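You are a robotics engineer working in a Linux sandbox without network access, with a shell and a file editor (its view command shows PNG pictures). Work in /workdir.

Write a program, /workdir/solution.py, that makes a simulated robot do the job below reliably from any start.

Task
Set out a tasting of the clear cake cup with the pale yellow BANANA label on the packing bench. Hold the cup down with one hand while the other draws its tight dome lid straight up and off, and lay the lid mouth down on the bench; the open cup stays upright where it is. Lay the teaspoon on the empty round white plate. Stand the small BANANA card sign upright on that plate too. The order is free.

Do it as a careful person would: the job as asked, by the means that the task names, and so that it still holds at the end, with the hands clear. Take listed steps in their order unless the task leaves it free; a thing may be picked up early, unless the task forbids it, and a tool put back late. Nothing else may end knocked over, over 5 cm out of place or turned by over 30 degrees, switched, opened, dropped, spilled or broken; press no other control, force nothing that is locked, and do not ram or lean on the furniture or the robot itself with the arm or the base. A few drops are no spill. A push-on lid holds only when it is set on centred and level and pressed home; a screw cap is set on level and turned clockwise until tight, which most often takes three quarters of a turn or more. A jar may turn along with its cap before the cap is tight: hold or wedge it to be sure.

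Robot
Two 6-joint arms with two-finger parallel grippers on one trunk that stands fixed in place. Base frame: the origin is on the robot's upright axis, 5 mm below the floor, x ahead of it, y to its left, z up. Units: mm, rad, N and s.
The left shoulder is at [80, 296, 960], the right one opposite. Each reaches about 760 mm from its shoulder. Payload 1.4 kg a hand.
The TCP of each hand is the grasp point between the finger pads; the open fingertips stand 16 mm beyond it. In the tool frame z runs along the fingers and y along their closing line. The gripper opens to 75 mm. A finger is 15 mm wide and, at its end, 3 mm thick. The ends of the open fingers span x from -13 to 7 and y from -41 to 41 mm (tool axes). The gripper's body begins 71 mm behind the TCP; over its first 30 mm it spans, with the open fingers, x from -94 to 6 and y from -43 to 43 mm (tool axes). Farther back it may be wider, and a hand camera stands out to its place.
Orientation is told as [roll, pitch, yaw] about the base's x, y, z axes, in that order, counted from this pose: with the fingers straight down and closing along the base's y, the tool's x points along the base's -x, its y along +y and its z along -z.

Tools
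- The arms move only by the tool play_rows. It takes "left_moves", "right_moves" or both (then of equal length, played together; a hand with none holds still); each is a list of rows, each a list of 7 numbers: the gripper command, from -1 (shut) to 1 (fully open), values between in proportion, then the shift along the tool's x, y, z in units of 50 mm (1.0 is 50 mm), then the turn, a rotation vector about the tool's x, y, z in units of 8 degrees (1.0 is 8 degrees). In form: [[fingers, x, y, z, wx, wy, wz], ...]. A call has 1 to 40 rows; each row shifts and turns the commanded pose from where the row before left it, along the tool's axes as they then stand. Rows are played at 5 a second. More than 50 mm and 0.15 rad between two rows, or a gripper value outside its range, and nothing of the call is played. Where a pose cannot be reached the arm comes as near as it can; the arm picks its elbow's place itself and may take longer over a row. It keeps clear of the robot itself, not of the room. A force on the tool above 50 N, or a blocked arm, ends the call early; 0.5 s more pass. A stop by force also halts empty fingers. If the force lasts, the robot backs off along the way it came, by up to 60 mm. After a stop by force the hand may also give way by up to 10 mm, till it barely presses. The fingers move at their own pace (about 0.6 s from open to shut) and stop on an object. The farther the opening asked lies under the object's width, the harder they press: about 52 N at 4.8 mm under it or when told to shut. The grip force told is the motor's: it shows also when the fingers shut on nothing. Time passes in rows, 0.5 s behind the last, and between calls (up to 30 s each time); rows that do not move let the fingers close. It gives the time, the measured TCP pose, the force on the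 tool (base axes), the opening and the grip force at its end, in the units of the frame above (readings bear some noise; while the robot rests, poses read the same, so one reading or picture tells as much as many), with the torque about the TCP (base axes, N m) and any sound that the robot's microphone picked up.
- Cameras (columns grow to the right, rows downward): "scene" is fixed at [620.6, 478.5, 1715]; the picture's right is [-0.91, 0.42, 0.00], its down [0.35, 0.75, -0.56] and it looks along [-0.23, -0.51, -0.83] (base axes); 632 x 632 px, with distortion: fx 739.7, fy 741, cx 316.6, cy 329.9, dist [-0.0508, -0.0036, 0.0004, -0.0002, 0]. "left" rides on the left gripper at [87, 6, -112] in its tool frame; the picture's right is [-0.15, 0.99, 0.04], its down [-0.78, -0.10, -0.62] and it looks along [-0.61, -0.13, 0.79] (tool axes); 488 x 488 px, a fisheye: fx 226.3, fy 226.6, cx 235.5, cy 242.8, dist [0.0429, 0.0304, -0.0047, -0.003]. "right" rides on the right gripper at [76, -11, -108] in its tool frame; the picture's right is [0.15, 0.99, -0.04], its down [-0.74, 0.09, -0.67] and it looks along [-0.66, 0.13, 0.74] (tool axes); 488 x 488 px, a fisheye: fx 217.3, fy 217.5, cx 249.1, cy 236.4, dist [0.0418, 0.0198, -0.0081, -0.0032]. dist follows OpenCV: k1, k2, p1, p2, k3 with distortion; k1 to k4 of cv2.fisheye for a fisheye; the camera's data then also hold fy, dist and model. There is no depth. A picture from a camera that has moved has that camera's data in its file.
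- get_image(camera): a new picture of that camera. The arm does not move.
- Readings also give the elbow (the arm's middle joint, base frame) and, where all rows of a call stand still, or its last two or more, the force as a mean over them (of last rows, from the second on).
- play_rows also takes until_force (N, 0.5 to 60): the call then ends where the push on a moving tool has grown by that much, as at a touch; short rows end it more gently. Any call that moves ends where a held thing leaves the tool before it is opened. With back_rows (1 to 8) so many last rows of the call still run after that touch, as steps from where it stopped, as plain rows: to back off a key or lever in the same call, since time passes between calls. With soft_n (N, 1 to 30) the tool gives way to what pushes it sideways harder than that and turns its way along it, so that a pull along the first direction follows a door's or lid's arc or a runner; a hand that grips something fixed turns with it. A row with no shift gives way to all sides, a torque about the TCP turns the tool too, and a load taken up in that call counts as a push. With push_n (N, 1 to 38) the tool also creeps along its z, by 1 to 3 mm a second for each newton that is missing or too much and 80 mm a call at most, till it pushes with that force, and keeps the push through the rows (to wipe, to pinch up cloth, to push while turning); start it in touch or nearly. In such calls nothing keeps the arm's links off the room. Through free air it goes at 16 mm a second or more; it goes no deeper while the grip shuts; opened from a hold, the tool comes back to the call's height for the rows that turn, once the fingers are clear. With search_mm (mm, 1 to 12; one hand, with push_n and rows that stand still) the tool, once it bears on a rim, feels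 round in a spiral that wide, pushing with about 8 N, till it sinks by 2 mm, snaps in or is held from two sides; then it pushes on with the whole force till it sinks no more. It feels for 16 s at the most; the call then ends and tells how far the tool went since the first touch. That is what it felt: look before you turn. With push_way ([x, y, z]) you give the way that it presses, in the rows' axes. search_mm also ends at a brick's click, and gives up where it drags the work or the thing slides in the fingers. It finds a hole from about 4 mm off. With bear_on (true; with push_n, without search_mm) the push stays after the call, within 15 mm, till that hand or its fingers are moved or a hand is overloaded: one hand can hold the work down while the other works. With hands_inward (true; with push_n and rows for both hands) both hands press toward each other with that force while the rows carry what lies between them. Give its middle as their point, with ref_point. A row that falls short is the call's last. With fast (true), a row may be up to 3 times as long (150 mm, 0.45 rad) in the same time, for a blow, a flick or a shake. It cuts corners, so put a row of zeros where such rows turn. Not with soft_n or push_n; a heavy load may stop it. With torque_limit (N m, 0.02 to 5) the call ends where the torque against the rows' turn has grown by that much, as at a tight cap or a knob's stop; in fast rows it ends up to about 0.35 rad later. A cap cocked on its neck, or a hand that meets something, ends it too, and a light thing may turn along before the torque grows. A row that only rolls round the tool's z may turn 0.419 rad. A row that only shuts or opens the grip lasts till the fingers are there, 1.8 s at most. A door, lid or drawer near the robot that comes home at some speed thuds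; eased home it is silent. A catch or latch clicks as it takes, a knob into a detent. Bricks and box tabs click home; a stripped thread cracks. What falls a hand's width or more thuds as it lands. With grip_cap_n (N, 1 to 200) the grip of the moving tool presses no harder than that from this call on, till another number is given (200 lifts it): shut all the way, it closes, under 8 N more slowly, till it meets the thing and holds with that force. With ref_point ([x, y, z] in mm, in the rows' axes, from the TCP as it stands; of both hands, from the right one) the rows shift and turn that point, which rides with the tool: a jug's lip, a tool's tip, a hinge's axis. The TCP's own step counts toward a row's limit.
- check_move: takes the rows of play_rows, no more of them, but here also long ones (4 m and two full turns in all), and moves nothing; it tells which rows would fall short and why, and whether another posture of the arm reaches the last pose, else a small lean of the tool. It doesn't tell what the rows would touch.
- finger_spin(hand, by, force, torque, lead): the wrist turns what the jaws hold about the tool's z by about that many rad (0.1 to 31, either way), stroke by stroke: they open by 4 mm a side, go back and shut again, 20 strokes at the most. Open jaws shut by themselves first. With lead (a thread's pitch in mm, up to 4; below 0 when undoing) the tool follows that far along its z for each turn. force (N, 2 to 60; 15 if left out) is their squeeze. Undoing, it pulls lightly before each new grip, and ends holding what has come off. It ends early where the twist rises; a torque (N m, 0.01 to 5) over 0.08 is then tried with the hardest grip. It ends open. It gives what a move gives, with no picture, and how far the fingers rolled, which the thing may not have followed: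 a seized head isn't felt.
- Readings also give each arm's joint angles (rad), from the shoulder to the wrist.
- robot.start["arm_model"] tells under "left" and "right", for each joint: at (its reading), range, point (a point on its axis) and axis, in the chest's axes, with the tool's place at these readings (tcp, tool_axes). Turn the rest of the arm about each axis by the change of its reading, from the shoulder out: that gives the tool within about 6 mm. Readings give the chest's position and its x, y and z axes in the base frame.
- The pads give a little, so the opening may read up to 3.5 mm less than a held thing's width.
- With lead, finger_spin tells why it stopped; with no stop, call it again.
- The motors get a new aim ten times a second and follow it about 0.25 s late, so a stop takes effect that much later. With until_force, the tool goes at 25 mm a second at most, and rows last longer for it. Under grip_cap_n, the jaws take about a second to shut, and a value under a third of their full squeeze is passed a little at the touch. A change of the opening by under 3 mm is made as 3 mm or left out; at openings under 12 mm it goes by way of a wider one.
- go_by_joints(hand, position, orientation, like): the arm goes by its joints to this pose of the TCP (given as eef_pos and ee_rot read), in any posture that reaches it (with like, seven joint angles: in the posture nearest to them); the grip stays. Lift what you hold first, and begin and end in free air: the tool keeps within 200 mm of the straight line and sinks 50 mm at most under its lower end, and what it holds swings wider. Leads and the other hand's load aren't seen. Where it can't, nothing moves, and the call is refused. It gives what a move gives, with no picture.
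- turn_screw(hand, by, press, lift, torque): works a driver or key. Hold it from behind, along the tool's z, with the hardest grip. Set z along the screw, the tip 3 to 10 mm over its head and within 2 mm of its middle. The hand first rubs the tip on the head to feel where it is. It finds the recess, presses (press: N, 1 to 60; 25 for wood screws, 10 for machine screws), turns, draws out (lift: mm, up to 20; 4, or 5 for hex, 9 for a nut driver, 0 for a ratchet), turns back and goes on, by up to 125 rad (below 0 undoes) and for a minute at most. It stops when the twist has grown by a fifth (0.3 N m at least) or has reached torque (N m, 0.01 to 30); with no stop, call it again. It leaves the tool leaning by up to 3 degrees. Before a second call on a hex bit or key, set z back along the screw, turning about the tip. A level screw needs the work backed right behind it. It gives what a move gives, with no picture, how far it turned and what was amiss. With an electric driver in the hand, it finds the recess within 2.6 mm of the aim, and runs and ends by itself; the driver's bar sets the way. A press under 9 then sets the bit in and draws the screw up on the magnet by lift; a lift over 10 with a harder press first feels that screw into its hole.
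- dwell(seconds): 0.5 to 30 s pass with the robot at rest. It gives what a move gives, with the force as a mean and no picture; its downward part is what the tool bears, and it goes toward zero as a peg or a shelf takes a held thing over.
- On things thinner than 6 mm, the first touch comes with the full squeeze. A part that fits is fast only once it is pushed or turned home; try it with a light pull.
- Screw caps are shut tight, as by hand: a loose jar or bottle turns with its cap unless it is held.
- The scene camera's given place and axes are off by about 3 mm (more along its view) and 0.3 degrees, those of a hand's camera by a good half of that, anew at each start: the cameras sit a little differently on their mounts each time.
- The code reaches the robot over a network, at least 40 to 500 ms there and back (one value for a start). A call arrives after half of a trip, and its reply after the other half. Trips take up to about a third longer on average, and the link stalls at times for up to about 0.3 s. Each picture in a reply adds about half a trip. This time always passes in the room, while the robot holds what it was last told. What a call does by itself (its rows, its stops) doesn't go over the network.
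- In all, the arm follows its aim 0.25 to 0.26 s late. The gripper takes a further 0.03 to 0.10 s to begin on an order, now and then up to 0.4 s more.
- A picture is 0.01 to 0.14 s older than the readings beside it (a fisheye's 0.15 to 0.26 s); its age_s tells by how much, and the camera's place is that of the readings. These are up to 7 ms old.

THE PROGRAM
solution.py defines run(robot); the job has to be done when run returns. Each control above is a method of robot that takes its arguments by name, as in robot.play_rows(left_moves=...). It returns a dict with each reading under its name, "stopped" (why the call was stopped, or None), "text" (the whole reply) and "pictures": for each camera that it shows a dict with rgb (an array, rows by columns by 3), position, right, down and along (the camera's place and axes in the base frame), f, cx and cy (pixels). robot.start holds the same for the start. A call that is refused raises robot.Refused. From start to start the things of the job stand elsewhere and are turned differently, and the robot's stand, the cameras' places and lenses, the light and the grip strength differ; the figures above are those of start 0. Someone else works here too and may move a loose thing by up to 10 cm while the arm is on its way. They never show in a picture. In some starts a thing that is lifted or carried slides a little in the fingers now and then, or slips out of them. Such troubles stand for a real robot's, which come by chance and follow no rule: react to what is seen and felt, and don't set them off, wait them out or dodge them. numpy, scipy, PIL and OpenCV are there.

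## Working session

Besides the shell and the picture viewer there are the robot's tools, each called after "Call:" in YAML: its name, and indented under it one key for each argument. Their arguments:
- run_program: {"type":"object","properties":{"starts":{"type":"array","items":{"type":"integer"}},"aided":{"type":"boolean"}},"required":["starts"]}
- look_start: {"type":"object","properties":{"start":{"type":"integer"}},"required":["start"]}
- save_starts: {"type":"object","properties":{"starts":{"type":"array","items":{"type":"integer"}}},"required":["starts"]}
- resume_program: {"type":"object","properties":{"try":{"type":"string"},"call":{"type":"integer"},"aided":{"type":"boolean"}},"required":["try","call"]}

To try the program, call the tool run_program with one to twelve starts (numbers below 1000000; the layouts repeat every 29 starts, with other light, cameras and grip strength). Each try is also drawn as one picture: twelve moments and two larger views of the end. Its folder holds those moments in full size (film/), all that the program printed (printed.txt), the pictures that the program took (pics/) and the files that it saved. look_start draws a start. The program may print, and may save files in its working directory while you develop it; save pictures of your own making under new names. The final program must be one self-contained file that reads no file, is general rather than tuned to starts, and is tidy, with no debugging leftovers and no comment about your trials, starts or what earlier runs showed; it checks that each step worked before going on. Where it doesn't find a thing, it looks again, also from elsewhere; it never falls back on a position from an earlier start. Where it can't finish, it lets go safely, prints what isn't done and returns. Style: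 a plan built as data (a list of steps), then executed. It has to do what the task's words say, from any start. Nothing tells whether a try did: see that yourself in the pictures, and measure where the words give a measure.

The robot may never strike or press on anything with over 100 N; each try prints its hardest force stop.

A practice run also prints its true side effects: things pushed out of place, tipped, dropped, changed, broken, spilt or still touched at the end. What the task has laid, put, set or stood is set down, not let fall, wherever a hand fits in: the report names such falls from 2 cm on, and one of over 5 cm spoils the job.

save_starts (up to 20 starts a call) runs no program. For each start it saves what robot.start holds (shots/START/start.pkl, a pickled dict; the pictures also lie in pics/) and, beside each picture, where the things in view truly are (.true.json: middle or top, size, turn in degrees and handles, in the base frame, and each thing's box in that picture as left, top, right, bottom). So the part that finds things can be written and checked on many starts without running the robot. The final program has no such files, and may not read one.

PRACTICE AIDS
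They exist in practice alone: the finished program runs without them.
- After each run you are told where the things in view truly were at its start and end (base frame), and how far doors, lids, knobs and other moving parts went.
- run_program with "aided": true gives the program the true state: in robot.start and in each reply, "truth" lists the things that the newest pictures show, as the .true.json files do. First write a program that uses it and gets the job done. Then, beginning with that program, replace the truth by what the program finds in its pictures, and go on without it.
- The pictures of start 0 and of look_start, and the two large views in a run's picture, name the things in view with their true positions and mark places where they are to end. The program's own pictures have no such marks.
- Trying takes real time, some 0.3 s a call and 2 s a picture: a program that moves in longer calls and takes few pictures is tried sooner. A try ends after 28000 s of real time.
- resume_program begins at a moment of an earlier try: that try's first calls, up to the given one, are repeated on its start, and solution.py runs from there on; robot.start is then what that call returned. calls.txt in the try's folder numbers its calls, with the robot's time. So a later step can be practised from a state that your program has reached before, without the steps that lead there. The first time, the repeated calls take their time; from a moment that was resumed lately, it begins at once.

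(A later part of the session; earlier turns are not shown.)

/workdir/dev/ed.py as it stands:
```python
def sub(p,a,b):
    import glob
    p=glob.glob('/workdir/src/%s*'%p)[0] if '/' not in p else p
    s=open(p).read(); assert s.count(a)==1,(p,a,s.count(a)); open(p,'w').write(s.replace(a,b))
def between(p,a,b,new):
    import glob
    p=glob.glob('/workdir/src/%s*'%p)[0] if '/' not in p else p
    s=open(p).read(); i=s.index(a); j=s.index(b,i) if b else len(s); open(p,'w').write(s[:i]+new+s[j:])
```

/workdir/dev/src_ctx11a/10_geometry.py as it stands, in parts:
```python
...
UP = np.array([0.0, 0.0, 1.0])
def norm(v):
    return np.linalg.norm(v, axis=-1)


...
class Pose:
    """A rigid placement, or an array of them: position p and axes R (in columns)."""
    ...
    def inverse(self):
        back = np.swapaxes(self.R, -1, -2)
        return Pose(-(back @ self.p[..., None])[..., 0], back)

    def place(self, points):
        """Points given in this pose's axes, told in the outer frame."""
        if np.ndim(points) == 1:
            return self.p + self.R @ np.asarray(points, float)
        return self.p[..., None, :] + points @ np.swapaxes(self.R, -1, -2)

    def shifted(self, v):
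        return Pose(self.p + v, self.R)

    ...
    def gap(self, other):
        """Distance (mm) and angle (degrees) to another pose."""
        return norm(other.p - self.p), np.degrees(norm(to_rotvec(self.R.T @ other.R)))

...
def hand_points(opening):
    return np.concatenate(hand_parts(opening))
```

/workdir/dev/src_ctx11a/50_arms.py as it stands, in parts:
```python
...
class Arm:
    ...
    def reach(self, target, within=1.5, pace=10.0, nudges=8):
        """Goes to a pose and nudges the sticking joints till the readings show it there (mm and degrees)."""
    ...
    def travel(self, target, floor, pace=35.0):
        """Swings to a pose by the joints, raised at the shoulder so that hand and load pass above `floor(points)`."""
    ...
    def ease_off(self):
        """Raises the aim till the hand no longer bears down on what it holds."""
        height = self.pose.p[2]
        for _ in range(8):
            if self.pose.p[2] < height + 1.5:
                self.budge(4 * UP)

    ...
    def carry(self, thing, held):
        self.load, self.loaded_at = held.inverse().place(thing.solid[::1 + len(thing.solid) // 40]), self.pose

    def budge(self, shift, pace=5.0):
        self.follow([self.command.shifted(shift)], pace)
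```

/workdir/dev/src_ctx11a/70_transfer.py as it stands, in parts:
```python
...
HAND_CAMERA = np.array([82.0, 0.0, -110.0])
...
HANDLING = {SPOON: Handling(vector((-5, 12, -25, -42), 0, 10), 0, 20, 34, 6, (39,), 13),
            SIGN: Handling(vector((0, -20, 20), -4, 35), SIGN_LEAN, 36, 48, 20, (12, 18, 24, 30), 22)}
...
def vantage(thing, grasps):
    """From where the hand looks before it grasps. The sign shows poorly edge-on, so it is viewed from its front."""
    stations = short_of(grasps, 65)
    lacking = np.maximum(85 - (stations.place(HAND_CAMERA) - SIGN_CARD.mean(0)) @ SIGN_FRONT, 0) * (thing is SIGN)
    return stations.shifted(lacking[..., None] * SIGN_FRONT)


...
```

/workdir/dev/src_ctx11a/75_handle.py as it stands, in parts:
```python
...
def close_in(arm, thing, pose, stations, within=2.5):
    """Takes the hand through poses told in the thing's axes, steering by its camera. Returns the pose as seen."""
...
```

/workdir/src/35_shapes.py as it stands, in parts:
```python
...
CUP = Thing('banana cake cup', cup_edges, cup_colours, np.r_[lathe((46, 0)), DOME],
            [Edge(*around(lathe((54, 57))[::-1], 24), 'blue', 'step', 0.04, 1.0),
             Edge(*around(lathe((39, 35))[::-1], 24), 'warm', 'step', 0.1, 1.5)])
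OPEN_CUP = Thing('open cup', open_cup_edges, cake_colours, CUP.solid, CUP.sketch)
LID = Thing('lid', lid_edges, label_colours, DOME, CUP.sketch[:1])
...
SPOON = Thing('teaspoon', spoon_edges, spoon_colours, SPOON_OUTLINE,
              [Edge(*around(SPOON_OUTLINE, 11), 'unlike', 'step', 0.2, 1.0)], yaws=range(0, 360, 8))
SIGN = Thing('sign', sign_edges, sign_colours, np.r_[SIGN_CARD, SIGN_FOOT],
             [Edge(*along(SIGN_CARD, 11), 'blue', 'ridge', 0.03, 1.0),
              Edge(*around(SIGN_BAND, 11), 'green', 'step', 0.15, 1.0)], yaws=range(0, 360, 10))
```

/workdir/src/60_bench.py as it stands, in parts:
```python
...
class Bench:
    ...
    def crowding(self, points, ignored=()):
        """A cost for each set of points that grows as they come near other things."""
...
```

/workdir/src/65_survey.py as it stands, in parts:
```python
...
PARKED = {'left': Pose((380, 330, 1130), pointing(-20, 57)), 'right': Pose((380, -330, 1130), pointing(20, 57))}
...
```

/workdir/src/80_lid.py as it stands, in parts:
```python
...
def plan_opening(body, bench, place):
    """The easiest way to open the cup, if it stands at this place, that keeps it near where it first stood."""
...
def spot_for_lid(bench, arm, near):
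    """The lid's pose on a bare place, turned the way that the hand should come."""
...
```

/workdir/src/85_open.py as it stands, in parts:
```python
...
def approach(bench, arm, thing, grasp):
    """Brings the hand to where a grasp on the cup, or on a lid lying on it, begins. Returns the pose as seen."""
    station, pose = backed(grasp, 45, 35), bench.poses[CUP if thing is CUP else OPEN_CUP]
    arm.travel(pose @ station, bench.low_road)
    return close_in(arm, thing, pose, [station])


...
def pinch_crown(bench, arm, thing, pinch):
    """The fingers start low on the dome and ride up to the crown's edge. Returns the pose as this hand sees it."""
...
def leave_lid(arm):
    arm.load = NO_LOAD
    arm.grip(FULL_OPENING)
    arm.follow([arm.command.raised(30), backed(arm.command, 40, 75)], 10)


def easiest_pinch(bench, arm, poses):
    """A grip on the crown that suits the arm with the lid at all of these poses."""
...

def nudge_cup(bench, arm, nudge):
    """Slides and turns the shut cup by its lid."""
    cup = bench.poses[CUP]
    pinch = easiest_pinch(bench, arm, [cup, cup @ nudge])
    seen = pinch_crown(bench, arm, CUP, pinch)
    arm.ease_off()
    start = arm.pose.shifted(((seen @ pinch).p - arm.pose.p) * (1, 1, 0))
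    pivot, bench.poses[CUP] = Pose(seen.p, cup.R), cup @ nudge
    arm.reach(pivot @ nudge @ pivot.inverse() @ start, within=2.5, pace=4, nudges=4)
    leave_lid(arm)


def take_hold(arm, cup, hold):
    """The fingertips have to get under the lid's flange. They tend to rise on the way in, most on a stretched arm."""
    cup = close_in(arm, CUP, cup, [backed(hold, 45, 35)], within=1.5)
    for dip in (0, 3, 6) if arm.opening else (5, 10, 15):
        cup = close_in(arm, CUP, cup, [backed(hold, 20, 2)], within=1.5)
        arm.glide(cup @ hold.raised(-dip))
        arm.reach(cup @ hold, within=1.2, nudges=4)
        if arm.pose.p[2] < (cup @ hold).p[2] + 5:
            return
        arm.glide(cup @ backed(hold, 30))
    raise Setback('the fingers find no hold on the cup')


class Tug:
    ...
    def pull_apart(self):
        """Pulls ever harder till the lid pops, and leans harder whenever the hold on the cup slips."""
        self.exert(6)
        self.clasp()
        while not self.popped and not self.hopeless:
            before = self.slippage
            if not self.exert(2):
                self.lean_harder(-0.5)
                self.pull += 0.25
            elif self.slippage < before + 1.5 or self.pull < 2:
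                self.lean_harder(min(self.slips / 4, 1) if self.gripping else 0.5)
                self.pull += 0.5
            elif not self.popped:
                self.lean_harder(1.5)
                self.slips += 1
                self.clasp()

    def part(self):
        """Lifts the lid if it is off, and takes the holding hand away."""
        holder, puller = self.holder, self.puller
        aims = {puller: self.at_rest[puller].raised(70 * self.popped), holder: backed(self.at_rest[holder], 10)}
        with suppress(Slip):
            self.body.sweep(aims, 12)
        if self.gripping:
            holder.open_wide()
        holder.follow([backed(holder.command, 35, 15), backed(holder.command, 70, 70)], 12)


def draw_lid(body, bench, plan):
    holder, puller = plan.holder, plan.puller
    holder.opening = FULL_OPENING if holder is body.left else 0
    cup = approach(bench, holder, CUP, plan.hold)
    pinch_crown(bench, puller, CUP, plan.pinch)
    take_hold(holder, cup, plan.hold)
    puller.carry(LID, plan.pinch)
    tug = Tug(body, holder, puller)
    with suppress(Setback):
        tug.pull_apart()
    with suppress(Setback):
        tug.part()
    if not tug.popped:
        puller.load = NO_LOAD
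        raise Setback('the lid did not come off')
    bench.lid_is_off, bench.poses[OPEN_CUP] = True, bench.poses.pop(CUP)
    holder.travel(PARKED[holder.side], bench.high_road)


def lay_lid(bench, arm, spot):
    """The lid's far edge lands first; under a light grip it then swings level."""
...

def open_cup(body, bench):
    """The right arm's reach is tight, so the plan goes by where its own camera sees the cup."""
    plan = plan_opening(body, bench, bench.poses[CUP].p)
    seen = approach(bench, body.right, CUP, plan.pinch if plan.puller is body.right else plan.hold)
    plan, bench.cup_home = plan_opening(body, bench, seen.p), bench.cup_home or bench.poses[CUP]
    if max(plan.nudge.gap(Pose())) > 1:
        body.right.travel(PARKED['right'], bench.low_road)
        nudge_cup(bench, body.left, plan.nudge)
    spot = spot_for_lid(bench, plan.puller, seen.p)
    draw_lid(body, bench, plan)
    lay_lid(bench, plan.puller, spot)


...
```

```bash
cd /workdir && cat src/50_arms.py src/60_bench.py
```

```text
# ---------------------------------------------------------------- moving the arms

FULL_OPENING = 75.0
FULL_SQUEEZE = 200.0
ROWS_PER_CALL = 40
NO_LOAD = np.zeros((0, 3))


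class Setback(Exception):
    """A step did not go as it should."""


class Slip(Setback):
    """What a hand held has left it."""


class Body:
    """The robot with its newest readings."""

    def __init__(self, robot):
        self.robot = robot
        self.readings = robot.start
        self.sounds = ''
        self.left, self.right = self.arms = Arm(self, 'left'), Arm(self, 'right')

    def play(self, paths, **options):
        """Plays equally long lists of commanded poses, one for each arm that moves. Tells whether all were reached."""
        moves = {f'{arm.side}_moves': arm.rows(path) for arm, path in paths.items()}
        try:
            self.readings = self.robot.play_rows(**moves, **options)
        except self.robot.Refused as refusal:
            raise Setback(f'a move was refused: {refusal}') from refusal
        stopped, text = self.readings['stopped'], self.readings['text']
        self.sounds += str(self.readings.get('heard') or '')
        last_row = re.search(r'hand out of reach.*?row (\d+)', text)
        for arm in self.arms:
            *_, before, last = [arm.command] * 2 + paths.get(arm, [])[:last_row and int(last_row[1])]
            short = re.search(arm.side + r' hand out of reach.*?short by ([\d.]+) mm', text)
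            lacking = min(float(short[1]) / (norm(last.p - before.p) + 0.1), 1) if short else 0
            arm.command = arm.pose if stopped else last.toward(before, lacking)
            if stopped and 'left the tool' in stopped and f'({arm.side} hand)' in stopped:
                arm.load = NO_LOAD
        if stopped:
            raise (Slip if 'left the tool' in stopped else Setback)(f'a move was stopped: {stopped}')
        return not last_row

    def sweep(self, aims, rows):
        """Moves the arms' commanded poses together, in at least so many rows. Tells whether they got there."""
        aims = {arm: reachable(arm.side, aim) for arm, aim in aims.items()}
        rows = max(rows, 1 + int(np.max([np.divide(arm.command.gap(aim), (30, 6)) for arm, aim in aims.items()])))
        shares = np.arange(1, rows + 1) / rows
        return self.play({arm: [arm.command.toward(aim, share) for share in shares] for arm, aim in aims.items()})

    def view(self, camera):
        view = View(self.robot.get_image(camera=camera)['pictures'][camera])
        for arm in self.arms:
            own = arm.side == camera
            for part in hand_parts(arm.width)[:3 if own else None]:
                view.hide(arm.pose.place(part), 3 if own else 8)
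        return view


class Arm:
    def __init__(self, body, side):
        self.body, self.side = body, side
        self.command = self.pose
        self.opening = self.width
        self.load = NO_LOAD  # points on what it carries, in tool axes
        self.loaded_at = None

    def reading(self, name):
        return self.body.readings[f'{self.side}_{name}']

    @property
    def pose(self):
        axes = Rotation.from_euler('xyz', self.reading('ee_rot')).as_matrix() @ np.diag([-1, 1, -1])
        return Pose(self.reading('eef_pos'), axes)

    @property
    def width(self):
        return self.reading('width')

    def view(self):
        return self.body.view(self.side)

    def rows(self, path):
        fingers = float(np.clip(2 * self.opening / FULL_OPENING - 1, -1, 1))
        steps = [before.inverse() @ after for before, after in zip([self.command] + path, path)]
        return [[fingers, *(step.p / 50).tolist(), *(np.degrees(to_rotvec(step.R)) / 8).tolist()] for step in steps]

    def follow(self, way, pace):
        """Moves the commanded pose through the given ones, by at most `pace` mm a row."""
        way = [self.command] + [reachable(self.side, pose) for pose in way]
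        gaps = np.array([a.gap(b) for a, b in zip(way, way[1:])])
        marks = np.r_[0, np.cumsum(np.maximum(gaps[:, 0] / pace, gaps[:, 1] / min(7.5, pace / 2)) + 1e-6)]
        stops = np.interp(np.linspace(0, marks[-1], int(np.ceil(marks[-1])) + 1)[1:], marks, np.arange(len(way)))
        legs = np.minimum(stops.astype(int), len(way) - 2)
        path = [way[leg].toward(way[leg + 1], stop - leg) for leg, stop in zip(legs, stops)]
        for first in range(0, len(path), ROWS_PER_CALL):
            self.body.play({self: path[first:first + ROWS_PER_CALL]})

    def glide(self, target, pace=10.0):
        """Goes straight to a pose, allowing for the lag that the joints have now."""
        aim = Pose(self.command.p + target.p - self.pose.p, target.R @ self.pose.R.T @ self.command.R)
        self.follow([aim], pace)

    def reach(self, target, within=1.5, pace=10.0, nudges=8):
        """Goes to a pose and nudges the sticking joints till the readings show it there (mm and degrees)."""
        if slack(self.side, target) < -40:
            raise Setback(f'a place is beyond the {self.side} arm')
        if max(self.pose.gap(target)) > 8:
            self.glide(target, pace)
        per_degree = np.radians([1, 1, 1, *np.degrees([1, 1, 1])])[:, None]
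        for _ in range(nudges):
            if max(self.pose.gap(target)) < within or norm(self.reading('wrist_force')) > 20:
                break
            if norm(self.command.p - self.pose.p) > 45:
                self.follow([self.pose], pace)
                raise Setback(f'something is in the way of the {self.side} hand')
            joints = within_limits(joints_for(self.side, self.command))
            slopes = jacobian(self.side, joints) * per_degree
            miss = np.r_[target.p - self.pose.p, np.degrees(to_rotvec(target.R @ self.pose.R.T))]
            nudge = np.linalg.solve(slopes.T @ slopes + 0.25 * np.eye(6), slopes.T @ miss)
            self.follow([tool_pose(self.side, within_limits(joints + 0.85 * nudge))], pace)

    def travel(self, target, floor, pace=35.0):
        """Swings to a pose by the joints, raised at the shoulder so that hand and load pass above `floor(points)`."""
        ends = [within_limits(joints_for(self.side, pose)) for pose in (self.command, target)]
        joints = np.linspace(*ends, 25)
        lifts = np.arange(40.0)[:, None] * np.array([0, -1, 0, 0, 0, 0])
        points = tool_pose(self.side, joints[:, None] + lifts).place(np.r_[hand_points(self.width), self.load])
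        needed = np.argmax(np.all(points[..., 2] >= floor(points), -1), 1)
        arch = np.minimum(np.maximum.accumulate(needed), np.maximum.accumulate(needed[::-1])[::-1])
        joints = joints + lifts[arch]
        joints = np.r_[np.linspace(ends[0], joints[0], 6), joints, np.linspace(joints[-1], ends[1], 6)]
        self.follow([tool_pose(self.side, q) for q in joints], pace)

    def touch_down(self, target):
        """Lowers the hand toward a pose, and a little beyond if need be, till it stops sinking."""
        heights = [self.pose.p[2]]
        while len(heights) < 18 and heights[-1] > target.p[2] - 25:
            drift = np.clip(0.4 * (target.p - self.pose.p), -1, 1)
            self.follow([self.command.shifted((drift[0], drift[1], -3.5))], 3.5)
            heights.append(self.pose.p[2])
            slack_taken_up = heights[0] - heights[-1] > 4 or len(heights) > 7
            if slack_taken_up and len(heights) > 2 and heights[-3] - heights[-1] < 2:
                return

    def ease_off(self):
        """Raises the aim till the hand no longer bears down on what it holds."""
        height = self.pose.p[2]
        for _ in range(8):
            if self.pose.p[2] < height + 1.5:
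                self.budge(4 * UP)

    def grip(self, opening, squeeze=FULL_SQUEEZE):
        self.opening = opening
        with suppress(Slip):
            self.body.play({self: [self.command] * 2}, grip_cap_n=squeeze)

    def open_wide(self):
        """A small change of the opening may be left out; it is then ordered anew, by way of a feeble grip."""
        self.grip(FULL_OPENING)
        for _ in range(5):
            if self.reading('grip_force') > 1:
                self.grip(0, 1)
                self.grip(FULL_OPENING, 1)

    def carry(self, thing, held):
        self.load, self.loaded_at = held.inverse().place(thing.solid[::1 + len(thing.solid) // 40]), self.pose

    def budge(self, shift, pace=5.0):
        self.follow([self.command.shifted(shift)], pace)


# ---------------------------------------------------------------- what is known of the bench

MAP_CORNER, MAP_SHAPE, CELL = np.array([200.0, -750.0]), (110, 225), 6.0
USUAL_LEVEL, CLUTTER_HEIGHT = 900.0, 110.0


def map_cells(points):
    cells = np.clip(((points[..., :2] - MAP_CORNER) / CELL).round(), 0, np.array(MAP_SHAPE) - 1).astype(np.int32)
    return cells[..., 0], cells[..., 1]


def footprint(points):
    hull = cv2.convexHull(np.stack(map_cells(points)[::-1], -1))
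    return cv2.fillConvexPoly(np.zeros(MAP_SHAPE, np.float32), hull, 1)


class Bench:
    """The height of the top, the poses of the things of the job, and maps of what is bare and what is cluttered."""

    def __init__(self):
        self.level = USUAL_LEVEL
        self.poses = {}
        self.certain = set()  # things that showed well in the newest survey
        self.settled = set()  # things that have been seen where they are to end
        self.lid_is_off = False
        self.cup_home = None
        self.bare = np.zeros(MAP_SHAPE, np.float32)
        self.cluttered = np.zeros(MAP_SHAPE, np.float32)

    @property
    def places(self):
        x, y = np.indices(MAP_SHAPE) * CELL + MAP_CORNER[:, None, None]
        return vector(x, y, self.level)

    def places_in_reach(self):
        places = self.places
        nearest = np.min([norm(places - shoulder) for shoulder in SHOULDER.values()], 0)
        return places[(nearest < 720) & (places[..., 0] > 280)]

    def over_plate(self, points):
        return norm((points - self.poses[PLATE].p)[..., :2]) < PLATE_RADIUS

    def solids(self, ignored=()):
        return [pose.place(thing.solid) for thing, pose in self.poses.items() if thing not in ignored]

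    def skyline(self, margin, ignored=()):
        """A function that tells the height of whatever stands within `margin` of points, over the top."""
        heights = CLUTTER_HEIGHT * self.cluttered
        for solid in self.solids(ignored):
            heights = np.maximum(heights, footprint(solid) * (solid[:, 2].max() - self.level))
        heights = cv2.dilate(heights, disc(margin / CELL))
        return lambda points: heights[map_cells(points)]

    def high_road(self, points):
        return self.level + CLUTTER_HEIGHT

    def low_road(self, points):
        return self.level + 40 + self.skyline(25)(points)

    def crowding(self, points, ignored=()):
        """A cost for each set of points that grows as they come near other things."""
        cost = 0
        for margin, weight in ((0, 80), (12, 40), (24, 15), (36, 5)):
            heights = self.skyline(margin, ignored)(points)
            depth = np.where(heights > 0, self.level + heights + margin / 2 - points[..., 2], 0)
            cost = cost + weight * ramp(depth.max(-1), 0, 10)
        return cost
```

```bash
cd /workdir && cat src/65_survey.py src/70_transfer.py src/75_handle.py
```

```text
# ---------------------------------------------------------------- surveying the bench

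SURE, LIKELY, CHANCE = 0.3, 0.15, 0.08
# For the left and the right hand: where they wait out of the scene camera's way, and from where they look.
PARKED = {'left': Pose((380, 330, 1130), pointing(-20, 57)), 'right': Pose((380, -330, 1130), pointing(20, 57))}
LOOKOUTS = [(Pose((465, 170, 1075), pointing(-15, 64)), Pose((445, -270, 1075), pointing(15, 64))),
            (Pose((520, 290, 1090), pointing(-35, 68)), Pose((500, -170, 1090), pointing(-15, 68))),
            (Pose((430, 90, 1060), pointing(10, 60)), Pose((480, -400, 1060), pointing(45, 64)))]


def look_around(body, bench, lookouts):
    for arm in body.arms:
        arm.opening = FULL_OPENING
        arm.travel(PARKED[arm.side], bench.high_road)
    views = [body.view('scene')]
    for arm, pose in zip(body.arms, lookouts):
        arm.travel(pose, bench.high_road)
        views.append(arm.view())
        arm.travel(PARKED[arm.side], bench.high_road)
    return views


def line_up(views, bench):
    """Finds the plate, and at first the top's height; turns the hands' views so that they agree on them."""
    plates = {view: seen for view in views for seen in search(view, PLATE, bench.places_in_reach())[:1]
              if seen.quality > PLATE.least_quality}
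    if not plates:
        raise Setback('the plate is not to be seen')
    best = max(plates, key=lambda view: plates[view].quality - 0.25 * view.fisheye)
    if PLATE not in bench.poses:
        bench.level = plates[best].pose.p[2]
    middle = best.grounded(plates[best].pose, bench.level).p
    bench.poses[PLATE] = upright(middle)
    for view in views:
        pose, quality = plates.get(view) or examine(view, PLATE, PLATE.fit(view, upright(middle), 7).pose, 7)
        if quality > PLATE.least_quality:
            eye, normal = view.camera.p, pose.R[:, 2] if view.fisheye else UP
            swing, _ = Rotation.align_vectors([unit(middle - eye), UP], [unit(pose.p - eye), normal])
            view.camera = Pose(middle + swing.apply(eye - pose.p), swing.as_matrix() @ view.camera.R)


def stage(view, bench, on_plate):
    """A view confined to the top or to the plate, with the known things on it masked, and the places there."""
    places = bench.places_in_reach()
    places = places[bench.over_plate(places) == on_plate]
    view = view.without(bench.solids([PLATE] if on_plate else []))
    places = places[view.shows(places)]
    abreast = np.abs(places[:, 0] - bench.poses[PLATE].p[0] + 15) < 40
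    return confined(view, places[abreast | on_plate]), places


def chart(views, bench):
    """Maps the bare top, and as clutter whatever else lies behind its front edge, bar the things of the job."""
    known = sum(cv2.dilate(footprint(solid), disc(5)) for solid in bench.solids())
    bare, seen, shaded = np.zeros((3, *MAP_SHAPE), bool)
    for view in views:
        in_sight = view.without(bench.solids()).shows(bench.places, 0)
        bare |= in_sight & (view.at(stage(view, bench, False)[0].bare, bench.places) > 0)
        seen |= in_sight
        shaded |= view.shows(bench.places, 0) & ~in_sight
    bench.bare = np.where(seen, bare, bench.bare)
    others = np.maximum.accumulate(bench.bare) * (bench.bare + known + (shaded & ~seen) == 0)
    bench.cluttered = cv2.morphologyEx(others, cv2.MORPH_OPEN, disc(4))


def resting_level(bench, thing, places):
    return bench.level + PLATE_FLOOR * bench.over_plate(places) - LID_MOUTH * (thing is LID)


def confirm(views, bench, thing, pose):
    """The sum of what all views bear out of a thing at about this pose, and its pose in the best of them."""
    found, level = [Sighting(pose, 0.0)], resting_level(bench, thing, pose.p)
    for view in views:
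        if view.shows(pose.place(thing.solid.mean(0)), 0):
            seen = examine(view, thing, pose, 7)
            found.append(Sighting(view.grounded(seen.pose, level), max(seen.quality - CHANCE, 0)))
    return Sighting(max(found, key=lambda seen: seen.quality).pose, sum(seen.quality for seen in found))


def lead(found):
    """The best sighting's pose, and how far it is ahead of those that disagree with it."""
    best = max(found, key=lambda seen: seen.quality, default=Sighting(None, 0))
    if best.quality < LIKELY:
        return None, 0
    rivals = [seen.quality for seen in found if max(seen.pose.gap(best.pose)) > 25]
    return best.pose, best.quality - 0.8 * max(rivals, default=0)


def sightings(views, bench, thing):
    """Where a thing shows: where it was last, or else anywhere on the top or the plate in the three newest views."""
    last = bench.poses.pop(thing, None)
    stages = {on_plate: [stage(view, bench, on_plate) for view in views] for on_plate in (False, True)}

    def both_ways(pose):
        staged = [view for view, _ in stages[bench.over_plate(pose.p)]]
        return [confirm(staged, bench, thing, pose @ upright((0, 0, 0), yaw)) for yaw in (0, 180)[:1 + (thing is SIGN)]]

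    found = both_ways(last) if last else []
    found[:1] = [seen._replace(quality=1.3 * seen.quality + 0.05) for seen in found[:1]]
    if lead(found)[1] < SURE:
        for view, places in stages[False][:3] + stages[True][:3]:
            places[:, 2] = resting_level(bench, thing, places)
            for seen in search(view, thing, places)[:3]:
                pose = view.grounded(seen.pose, resting_level(bench, thing, seen.pose.p))
                if seen.quality > CHANCE and all(max(pose.gap(other.pose)) > 6 for other in found):
                    found += both_ways(pose)
    return found


def locate(views, bench, thing):
    """A doubtful sighting neither moves a settled thing nor counts for a lid that no hand has laid down."""
    last = bench.poses.get(thing)
    pose, certainty = lead(sightings(views, bench, thing))
    if certainty >= SURE:
        bench.certain.add(thing)
    elif thing in bench.settled or (thing is LID and not last):
        pose = last
    if pose:
        bench.poses[thing] = turned_to_label(views, pose) if thing is CUP else pose


def survey(body, bench, wanted, first=0):
    """Brings what is known of the bench up to date, from further lookouts till one of the wanted things shows well."""
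    views, bench.certain = [], set()
    for lookouts in LOOKOUTS[first:] + LOOKOUTS[:first]:
        with suppress(Setback):
            newest = look_around(body, bench, lookouts)
            line_up(newest, bench)
            views = newest + [view for view in views if view.fisheye]
            for thing in (*((OPEN_CUP, LID) if bench.lid_is_off else (CUP,)), SPOON, SIGN):
                if thing not in bench.certain:
                    locate(views, bench, thing)
            chart(views, bench)
        if bench.certain & wanted:
            return


# ---------------------------------------------------------------- planning the spoon's and the sign's way to the plate

PAD = np.array([-3.0, 0.0, 8.0])
HAND_CAMERA = np.array([82.0, 0.0, -110.0])
THINNEST = 1.2

# A thing is pinched at one of its `points`, the likeliest first, in the plane through its x axis that leans by `lean`;
# the fingers may meet that plane up to `play` degrees aslant. It is set down with a `gentle` squeeze, at one of the
# `offsets` from the plate's middle, and the fingers then open by `parting`.
Handling = namedtuple('Handling', 'points lean play opening gentle offsets parting')
HANDLING = {SPOON: Handling(vector((-5, 12, -25, -42), 0, 10), 0, 20, 34, 6, (39,), 13),
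            SIGN: Handling(vector((0, -20, 20), -4, 35), SIGN_LEAN, 36, 48, 20, (12, 18, 24, 30), 22)}
Transfer = namedtuple('Transfer', 'cost arm grasp held spot')


def short_of(poses, mm):
    """The poses from which the hand comes down to these, halfway between straight down and along its fingers."""
    return poses.shifted(mm * unit(UP - poses.R[..., 2]))


def vantage(thing, grasps):
    """From where the hand looks before it grasps. The sign shows poorly edge-on, so it is viewed from its front."""
    stations = short_of(grasps, 65)
    lacking = np.maximum(85 - (stations.place(HAND_CAMERA) - SIGN_CARD.mean(0)) @ SIGN_FRONT, 0) * (thing is SIGN)
    return stations.shifted(lacking[..., None] * SIGN_FRONT)


def strain(arm, poses):
    """A cost that grows as the joints near their limits, and is infinite out of reach."""
    spare = slack(arm.side, poses)
    return np.where(spare > 0, np.maximum(22 - spare, 0) ** 2 / 12, np.inf)


def awkwardness(bench, arm, poses, opening, ignored):
    """The cost of working at each pose: strain there and on the way in, crowding, and nearness to the top."""
    cost = strain(arm, poses) + 0.3 * strain(arm, short_of(poses, 60))
    reached = np.isfinite(cost)
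    headroom = poses[reached].place(np.concatenate(hand_parts(opening)[2:]))[..., 2].min(-1) - bench.level
    headroom -= PLATE_HEIGHT * (PLATE in ignored)
    cost[reached] += bench.crowding(poses[reached].place(hand_points(opening)), ignored)
    cost[reached] += np.where(headroom > 6, np.maximum(30 - headroom, 0), np.inf)
    return cost


def grasps_of(thing, skews=(0,), slants=(0,)):
    """Hand poses on a thing, with costs: a row for each way of holding it, a column for each way of meeting it."""
    how = HANDLING[thing]
    point, side, down = combinations(np.arange(len(how.points)), (0, 180), np.arange(30, 151, 5))
    skew, slant = combinations(skews, slants)
    aligned = Pose(R=turn('z', side) @ pointing(0, down)) @ Pose(-PAD)
    met = Pose(how.points[point, None], turn('z', skew) @ turn('x', slant * how.play - how.lean))
    holding = (down - 90) ** 2 / 80 + norm(how.points[point] - how.points[0]) ** 2 / 25
    return met @ aligned[:, None], holding[:, None] + skew ** 2 / 20 + 70 * slant ** 2


def plan_transfer(arms, bench, thing):
    """The easiest way to take a thing to the plate, or else to a spot from which the rest of the way is easy."""
    opening, (held, _) = HANDLING[thing].opening, grasps_of(thing)
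    grasps, grasp_costs = grasps_of(thing, np.arange(-50, 51, 10), np.linspace(-1, 1, 9))
    lookouts = bench.poses[thing] @ vantage(thing, grasps)
    grasp_costs += bench.crowding(lookouts.place(hand_points(opening)[::2]), [thing]) / 2
    taking = {arm: awkwardness(bench, arm, bench.poses[thing] @ grasps, opening, [thing]) + grasp_costs
              + np.maximum(-slack(arm.side, lookouts), 0) for arm in arms}

    def easiest(spots, leaving):
        costs = {arm: taking[arm].min(1) + leaving[arm].min(1) for arm in arms}
        arm = min(arms, key=lambda arm: costs[arm].min())
        k = np.argmin(costs[arm])
        grasp, spot = grasps[k, np.argmin(taking[arm][k])], spots[np.argmin(leaving[arm][k])]
        return Transfer(costs[arm][k], arm, grasp, held[k, 0], spot)

    spots, costs = spots_on_plate(bench, thing)
    serving = {arm: awkwardness(bench, arm, spots @ held, opening, [thing, PLATE]) + costs for arm in arms}
    direct = easiest(spots, serving)
    spots, costs = spots_on_the_way(bench, thing)
    if direct.cost < 150 or not len(costs):
        return direct
    regrasps, regrasp_costs = grasps_of(thing, (-40, -20, 0, 20, 40))
    onward = [(awkwardness(bench, arm, spots[:, None, None] @ regrasps, opening, [thing]) + regrasp_costs).min(2)
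              + serving[arm].min(1) for arm in arms]
    costs += np.min(onward, (0, 2)) + 30
    relayed = easiest(spots, {arm: awkwardness(bench, arm, spots @ held, opening, [thing]) + costs for arm in arms})
    return min(direct, relayed, key=lambda plan: plan.cost)


def ground_plan(thing):
    return around(thing.solid, 6)[0] * (1, 1, 0)


def spots_on_plate(bench, thing):
    """Poses beside the plate's middle, with a cost for nearing its rim or what is already on it.

    Lying crosswise costs too, as the hands could hardly set the other thing alongside.
    """
    yaw, side, offset = combinations(np.arange(0, 360, 10), (72, 90, 108, 252, 270, 288), HANDLING[thing].offsets)
    middle = bench.poses[PLATE].p
    spots = upright(middle + offset[:, None] * heading(yaw + side), yaw)
    extent = norm(spots.place(ground_plan(thing)) - middle).max(-1)
    costs = (extent - extent.min()) ** 2 / 3 + 40 * heading(yaw)[:, 1] ** 2
    for other in bench.poses.keys() & HANDLING.keys() - {thing}:
        gaps = spots.place(ground_plan(thing))[:, :, None] - bench.poses[other].place(ground_plan(other))
        costs += np.maximum(24 - norm(gaps[..., :2]).min((1, 2)), 0) ** 2 / 3
    return spots.raised(PLATE_FLOOR), costs - costs.min()


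def bare_places(bench, thing, radius):
    """Places on the top for a thing of this radius, with a cost for want of room."""
    room = cv2.distanceTransform(bench.bare.astype(np.uint8), cv2.DIST_L2, 5)[::3, ::3] * CELL
    places, room = bench.places[::3, ::3][room > radius], room[room > radius]
    nearby = places[:, None] + lathe((radius + 15, 0), (radius / 2, 0))[::4]
    return places, np.maximum(radius + 40 - room, 0) ** 2 / 10 + bench.crowding(nearby, [thing])


def spots_on_the_way(bench, thing):
    """Poses on the top, near both arms, at which a thing can be left to be taken anew."""
    places, costs = bare_places(bench, thing, 40)
    distances = np.sum([norm(places - shoulder) for shoulder in SHOULDER.values()], 0)
    place, yaw = combinations(np.argsort(costs + distances)[:75:3], np.arange(0, 360, 20))
    spots = upright(places[place], yaw)
    return spots, bench.crowding(spots.place(1.2 * ground_plan(thing)), [thing])


# ---------------------------------------------------------------- taking and setting down

def track(view, thing, pose):
    """Where a thing that is expected at about this pose shows in a view; None if it doesn't."""
    best, sight = thing.fit(view, pose, 6), pose.p - view.camera.p
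    across = unit(np.cross(sight, UP))
    for aside, step in ((0.09, 60), (0.18, 36)):
        if best.quality < thing.least_quality + 0.1:
            for x, y, _ in aside * heading(np.arange(0, 360, step)):
                nearby = pose.shifted(x * across * norm(sight) + y * np.cross(sight, across))
                best = max(best, thing.fit(view, nearby, 6), key=lambda seen: seen.quality)
    if thing is SIGN:  # its long edges fit nearly as well when they are slid along themselves
        slid = [thing.fit(view, best.pose @ Pose((x, 0, 0)), 4) for x in (-20, 0, 20)]
        best = max(best, *slid, key=lambda seen: seen.quality)
    return best.pose if best.quality > thing.least_quality and thing.colours(view, best.pose) > 0.3 else None


def close_in(arm, thing, pose, stations, within=2.5):
    """Takes the hand through poses told in the thing's axes, steering by its camera. Returns the pose as seen."""
    for station in stations:
        arm.reach(pose @ station, within)
        pose = track(arm.view(), thing, pose)
        if pose is None:
            raise Setback(f'the {thing.name} is not where it was')
    return pose


def take(bench, thing, plan):
    arm, pose = plan.arm, bench.poses.pop(thing)
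    arm.opening = HANDLING[thing].opening
    arm.travel(pose @ vantage(thing, plan.grasp), bench.high_road)
    pose = close_in(arm, thing, pose, [vantage(thing, plan.grasp)])
    if thing is SPOON:
        pose = close_in(arm, thing, pose, [short_of(plan.grasp, 35)])
        arm.reach(pose @ plan.grasp.raised(10))
        arm.touch_down(pose @ plan.grasp)
    else:
        arm.reach(pose @ short_of(plan.grasp, 45), within=4)
        arm.reach(pose @ plan.grasp, within=2.5)
    arm.grip(0)
    if arm.width < THINNEST:
        raise Setback(f'the fingers missed the {thing.name}')
    arm.carry(thing, plan.held)
    arm.budge(55 * UP, 8)


def release(arm, parting=22):
    arm.load = NO_LOAD
    arm.grip(min(arm.width + parting, FULL_OPENING))
    arm.follow([arm.command.raised(20), short_of(arm.command, 55).raised(20)], 10)


def set_down(bench, thing, plan):
    arm, plate = plan.arm, bench.poses[PLATE]
    final = plate.inverse() @ plan.spot @ plan.held
    arm.travel(plate @ final.raised(45), bench.high_road if thing is SPOON else bench.low_road, pace=20)
    if bench.over_plate(plan.spot.p):
        plate = close_in(arm, PLATE, plate, [final.raised(45), final.raised(25)])
    arm.grip(0, HANDLING[thing].gentle)
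    arm.reach(plate @ final.raised(14))
    arm.touch_down(plate @ final)
    bench.poses[thing] = plan.spot
    release(arm, HANDLING[thing].parting)


def put_on_plate(thing, body, bench):
    plan = plan_transfer(body.arms, bench, thing)
    if np.isinf(plan.cost):
        raise Setback(f'no hand can take the {thing.name}')
    take(bench, thing, plan)
    set_down(bench, thing, plan)


def let_go(body, bench):
    """Puts back what a hand still carries, and takes both hands up and away."""
    for arm in reversed(body.arms):
        with suppress(Setback):
            if len(arm.load):
                arm.travel(arm.loaded_at.raised(30), bench.low_road, pace=20)
                arm.reach(arm.loaded_at.raised(15))
                arm.touch_down(arm.loaded_at)
        with suppress(Setback):
            if arm.pose.p[2] < bench.level + CLUTTER_HEIGHT + 30:
                release(arm)
```

```bash
cd /workdir && cat src/00_head.py src/80_lid.py src/90_plan.py; cat dev/mk.sh dev/ed.py; grep -n "HAND_CAMERA" src/*.py
```

```text
"""Set out a tasting: spoon onto the plate, lid off the banana cake cup, sign onto the plate."""
import re
from collections import namedtuple
from contextlib import suppress
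from copy import copy
from dataclasses import dataclass
from functools import partial
from typing import Callable

import cv2
import numpy as np
from scipy.spatial.transform import Rotation


# ---------------------------------------------------------------- planning how to open the cup

# The cup and its lid are wider than the hands open. Both have ten flats, one of them under the label. One hand pinches
# the lid at the edge of its crown while the other holds the cup's wall. A cup that is just beyond the right arm, or
# turned the wrong way, first gets a nudge. The nudge, the hold and the pinch are poses in the cup's axes.
Opening = namedtuple('Opening', 'cost nudge holder hold puller pinch')
CORNERS = np.arange(18, 360, 36)
CROWN_HEIGHT, CROWN_WIDTH = 91.5, 54.5
CORNER_WIDTH = 64.0  # fingers that close farther than this slide off the cup's wall
SHOVE = 25  # how far the holding hand pushes the cup as the lid lets go


def crown_grip(way, down):
    return upright((0, 0, 0), way) @ Pose((7, 0, CROWN_HEIGHT), pointing(0, down)) @ Pose((-5, 0, -16))


LAYING = crown_grip(0, 31)


def way_of(pose):
    return unit(pose.R[..., 2] * (1, 1, 0))


def backed(pose, back, up=0.0):
    return pose.shifted(UP * up - way_of(pose) * back)


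def hand_costs(bench, costs, poses):
    """Adds the cost of crowding to those of the poses that can be reached."""
    reached = np.isfinite(costs)
    costs[reached] += 0.5 * bench.crowding(poses[reached].place(hand_points(FULL_OPENING)), [CUP, OPEN_CUP, LID])
    return costs


def pinch_costs(bench, arm, poses):
    return hand_costs(bench, strain(arm, backed(poses, -3, 10)), poses)


def hold_costs(bench, arm, poses):
    spare = slack(arm.side, poses)
    return hand_costs(bench, np.where(spare > -4, 4 * np.maximum(7 - spare, 0), np.inf), poses)


def corner_holds(body, bench, cups):
    """The left hand grips the wall across a corner, low down so that the lid clears its fingers at the pop."""
    off, down, lean = combinations((-5, 0, 5), (45, 48, 52), (-7, 0, 7))
    axes, low = turn('x', lean) @ pointing(0, down, 180), np.array([0, 5, 10])
    holds = upright((0, 0, 0), CORNERS[:, None] + off) @ Pose((-28, 0, 30), axes) @ Pose((-3, 0, -16))
    pinches = crown_grip(CORNERS[:, None] + 108, 19 - low)
    holding = hold_costs(bench, body.left, cups @ holds) + np.abs(lean) + 2 * np.abs(off) + np.abs(down - 47) / 2
    pinching = pinch_costs(bench, body.right, cups @ pinches) + low / 2
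    return body.left, holds, holding, body.right, pinches, pinching


def fingertip_holds(body, bench, cups):
    """The stretched right arm's shut fingertips bear on a flat: a weaker hold, but one that reaches farther."""
    down = np.array([4, 9])
    holds = upright((0, 0, 0), CORNERS[:, None] + 90) @ Pose((-48, 0, 45), pointing(0, down, -90)) @ Pose((3, 0, -16))
    pinches = crown_grip(CORNERS[:, None], 20)
    wrist_yaw = joints_for('right', cups @ holds)[..., 4]
    holding = hold_costs(bench, body.right, cups @ holds) + 45 + down + np.abs(wrist_yaw - 7) / 2
    return body.right, holds, holding, body.left, pinches, pinch_costs(bench, body.left, cups @ pinches)


def plan_opening(body, bench, place):
    """The easiest way to open the cup, if it stands at this place, that keeps it near where it first stood."""
    cup, noted = Pose(place, bench.poses[CUP].R), bench.poses[CUP]
    home = (bench.cup_home or noted).shifted(place - noted.p)
    x, y, turns = combinations(np.arange(-32, 17, 8), np.arange(-32, 33, 8), np.arange(-18, 19, 3))
    cups, slide = upright(place + vector(x, y, 0), cup.yaw + turns), np.hypot(x, y)

    def straying(places):
        return np.maximum(norm(places - home.p) - 25, 0) ** 2 / 5

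    nudging = 14 * (slide + np.abs(turns) > 0) + slide / 2 + np.abs(turns) / 4
    nudging += straying(cups.p) + np.maximum(np.abs(wrap(cups.yaw - home.yaw)) - 15, 0) ** 2 / 2
    options = []
    for scheme in (corner_holds, fingertip_holds):
        holder, holds, holding, puller, pinches, pinching = scheme(body, bench, cups[:, None, None])
        holding += straying(cups.p[:, None, None] + SHOVE * way_of(cups[:, None, None] @ holds))
        costs = holding.min(2) + pinching.min(2) + nudging[:, None]
        k, corner = np.unravel_index(np.argmin(costs), costs.shape)
        hold, pinch = holds[corner, np.argmin(holding[k, corner])], pinches[corner, np.argmin(pinching[k, corner])]
        options.append(Opening(costs[k, corner], cup.inverse() @ cups[k], holder, hold, puller, pinch))
    plan = min(options, key=lambda option: option.cost)
    if np.isinf(plan.cost):
        raise Setback('the two hands cannot both reach the cup')
    return plan


def spot_for_lid(bench, arm, near):
    """The lid's pose on a bare place, turned the way that the hand should come."""
    places, costs = bare_places(bench, LID, LID_RADIUS)
    ways = azimuth(places - SHOULDER[arm.side])[:, None] + np.arange(-45, 46, 15)
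    spots = upright(places[:, None] - UP * LID_MOUTH, ways)
    costs = (costs + norm(places - near) / 6)[:, None] + awkwardness(bench, arm, spots @ LAYING, FULL_OPENING, [LID])
    if not np.isfinite(costs).any():
        raise Setback('there is no bare place for the lid within reach')
    return spots[np.unravel_index(np.argmin(costs), costs.shape)]


# ---------------------------------------------------------------- the plan

Step = namedtuple('Step', 'text things attempts action is_done')


def is_on_plate(thing, radius, bench):
    """Whether all of a thing is within this radius of the plate's middle."""
    if thing not in bench.poses:
        return False
    return norm((bench.poses[thing].place(thing.solid) - bench.poses[PLATE].p)[:, :2]).max() < radius


def is_open(bench):
    return bench.lid_is_off


def lid_is_laid(bench):
    return LID in bench.poses


PLAN = [
    Step('lay the teaspoon on the plate', {SPOON}, 6,
         partial(put_on_plate, SPOON), partial(is_on_plate, SPOON, PLATE_RADIUS + 15)),
    Step('draw the lid off the banana cake cup', {CUP, OPEN_CUP}, 4, open_cup, is_open),
    Step('lay the lid mouth down on the bench', {OPEN_CUP, LID}, 2, move_lid, lid_is_laid),
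    Step('stand the sign on the plate', {SIGN}, 6,
         partial(put_on_plate, SIGN), partial(is_on_plate, SIGN, PLATE_FLAT_RADIUS)),
]


def carry_out(step, body, bench):
    """Acts and looks in turn, till the step shows as done."""
    if not step.things & bench.certain and not step.is_done(bench):
        survey(body, bench, step.things)
    for attempt in range(step.attempts):
        if step.is_done(bench):
            return
        if not step.things & bench.poses.keys():
            print(f'Cannot {step.text}: it is not to be seen from any lookout.')
            return
        try:
            step.action(body, bench)
            survey(body, bench, step.things)
        except Setback as setback:
            print(f'While trying to {step.text}: {setback}.')
            let_go(body, bench)
            survey(body, bench, step.things, first=attempt % len(LOOKOUTS))


def run(robot):
    body, bench = Body(robot), Bench()
    for arm in body.arms:
        arm.follow([arm.command.raised(max(bench.level + CLUTTER_HEIGHT - arm.pose.p[2], 0))], 35)
    for step in PLAN:
        carry_out(step, body, bench)
        if step.is_done(bench):
            bench.settled |= step.things
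    for step in PLAN:
        print(f'{"Done" if step.is_done(bench) else "NOT done"}: {step.text}.')
#!/bin/bash
# usage: mk.sh [experiment.py]
cd /workdir
if [ -n "$1" ]; then cat src/[0-9]*.py dev/dbg.py dev/$1 > solution.py; else cat src/[0-9]*.py > solution.py; fi
python3 -m py_compile solution.py && wc -l solution.py
def sub(p,a,b):
    import glob
    p=glob.glob('/workdir/src/%s*'%p)[0] if '/' not in p else p
    s=open(p).read(); assert s.count(a)==1,(p,a,s.count(a)); open(p,'w').write(s.replace(a,b))
def between(p,a,b,new):
    import glob
    p=glob.glob('/workdir/src/%s*'%p)[0] if '/' not in p else p
    s=open(p).read(); i=s.index(a); j=s.index(b,i) if b else len(s); open(p,'w').write(s[:i]+new+s[j:])
src/70_transfer.py:6:HAND_CAMERA = np.array([82.0, 0.0, -110.0])
src/70_transfer.py:26:    lacking = np.maximum(85 - (stations.place(HAND_CAMERA) - SIGN_CARD.mean(0)) @ SIGN_FRONT, 0) * (thing is SIGN)
```

```bash
cd /workdir && cp -r src dev/src_ctx12a && cat > dev/e1.py <<'EOF'
exec(open('/workdir/dev/ed.py').read())
sub('50','''        self.left, self.right = self.arms = Arm(self, 'left'), Arm(self, 'right')

''','''        self.left, self.right = self.arms = Arm(self, 'left'), Arm(self, 'right')

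    @property
    def heard_pop(self):
        return 'pop' in self.sounds

''')
sub('85','''    @property
    def popped(self):
        return 'pop' in self.body.sounds

''','')
sub('85','while not self.popped and','while not self.body.heard_pop and')
sub('85','elif not self.popped:','elif not self.body.heard_pop:')
sub('85','70 * self.popped)','70 * self.body.heard_pop)')
sub('85','if not tug.popped:','if not body.heard_pop:')
sub('85','''    bench.lid_is_off, bench.poses[OPEN_CUP] = True, bench.poses.pop(CUP)
''','''    bench.note_cup_open()
''')
sub('60','''        self.cup_home = None
''','''        self.cup_home = None
        self.spent_views = []  # where a hand's camera stood for grasps that came to nothing
''')
sub('60','''    def over_plate(self, points):''','''    def note_cup_open(self):
        self.lid_is_off, self.poses[OPEN_CUP] = True, self.poses.pop(CUP)

    def over_plate(self, points):''')
between('85','def nudge_cup','def take_hold','''def nudge_cup(body, bench, nudge):
    """Slides and turns the shut cup by its lid. Should the lid come loose at that, it is laid aside at once."""
    arm, cup = body.left, bench.poses[CUP]
    pinch = easiest_pinch(bench, arm, [cup, cup @ nudge])
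    seen = pinch_crown(bench, arm, CUP, pinch)
    if not body.heard_pop:
        arm.ease_off()
        start = arm.pose.shifted(((seen @ pinch).p - arm.pose.p) * (1, 1, 0))
        pivot, bench.poses[CUP] = Pose(seen.p, cup.R), cup @ nudge
        arm.reach(pivot @ nudge @ pivot.inverse() @ start, within=2.5, pace=4, nudges=4)
    if body.heard_pop:
        bench.note_cup_open()
        lift_lid(bench, arm, pinch)
    else:
        leave_lid(arm)


''')
between('85','def open_cup',None,'''def lift_lid(bench, arm, pinch):
    """Takes a loose lid that the hand has pinched from the cup to the bench."""
    spot = spot_for_lid(bench, arm, bench.poses[OPEN_CUP].p)
    arm.carry(LID, pinch)
    arm.budge(55 * UP)
    lay_lid(bench, arm, spot)


def open_cup(body, bench):
    """The right arm's reach is tight, so the plan goes by where its own camera sees the cup."""
    plan = plan_opening(body, bench, bench.poses[CUP].p)
    seen = approach(bench, body.right, CUP, plan.pinch if plan.puller is body.right else plan.hold)
    plan, bench.cup_home = plan_opening(body, bench, seen.p), bench.cup_home or bench.poses[CUP]
    if max(plan.nudge.gap(Pose())) > 1:
        body.right.travel(PARKED['right'], bench.low_road)
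        nudge_cup(body, bench, plan.nudge)
    if not bench.lid_is_off:
        spot = spot_for_lid(bench, plan.puller, seen.p)
        draw_lid(body, bench, plan)
        lay_lid(bench, plan.puller, spot)


def move_lid(body, bench):
    """Takes a lid that has fallen back onto the cup to the bench."""
    pinch = easiest_pinch(bench, body.left, [bench.poses[OPEN_CUP]])
    pinch_crown(bench, body.left, LID, pinch)
    lift_lid(bench, body.left, pinch)
''')
sub('70','''    grasp_costs += bench.crowding(lookouts.place(hand_points(opening)[::2]), [thing]) / 2
''','''    grasp_costs += bench.crowding(lookouts.place(hand_points(opening)[::2]), [thing]) / 2
    grasp_costs += sum(50 * np.exp(-(norm(lookouts.place(HAND_CAMERA) - eye) / 50) ** 2) for eye in bench.spent_views)
''')
sub('75','''    arm.opening = HANDLING[thing].opening
    arm.travel(pose @ vantage(thing, plan.grasp), bench.high_road)
    pose = close_in(arm, thing, pose, [vantage(thing, plan.grasp)])
''','''    arm.opening, lookout = HANDLING[thing].opening, vantage(thing, plan.grasp)
    bench.spent_views.append((pose @ lookout).place(HAND_CAMERA))
    arm.travel(pose @ lookout, bench.high_road)
    pose = close_in(arm, thing, pose, [lookout])
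''')
sub('75','''    arm.carry(thing, plan.held)
    arm.budge(55 * UP, 8)
''','''    bench.spent_views.clear()
    arm.carry(thing, plan.held)
    arm.budge(55 * UP, 8)
''')
EOF
python3 dev/e1.py && awk 'length>120' src/*.py; bash dev/mk.sh; ls runs | tail -12; ls runs/075*; grep -n "pop" runs/075*222*/calls.txt | head
```

```text
1655 solution.py
075_start225
075_start226
075_start227
075_start228
075_start229
076_start222
076_start227
077_start227
078_start227
079_start227
080_start222
081_start222
runs/075_start220:
calls.txt
film
film.png
pics
printed.txt
solution.py

runs/075_start221:
calls.txt
film
film.png
pics
printed.txt
solution.py

runs/075_start222:
calls.txt
film
film.png
pics
printed.txt
solution.py

runs/075_start223:
calls.txt
film
film.png
pics
printed.txt
solution.py

runs/075_start224:
calls.txt
film
film.png
pics
printed.txt
solution.py

runs/075_start225:
calls.txt
film
film.png
pics
printed.txt
solution.py

runs/075_start226:
calls.txt
film
film.png
pics
printed.txt
solution.py

runs/075_start227:
calls.txt
film
film.png
pics
printed.txt
solution.py

runs/075_start228:
calls.txt
film
film.png
pics
printed.txt
solution.py

runs/075_start229:
calls.txt
film
film.png
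pics
printed.txt
solution.py
```

```bash
cd /workdir && python3 - <<'EOF'
exec(open('/workdir/dev/ed.py').read())
sub('90',"{SPOON}, 6,","{SPOON}, 8,")
sub('90',"{SIGN}, 6,","{SIGN}, 8,")
EOF
bash dev/mk.sh
```

```text
1655 solution.py
```

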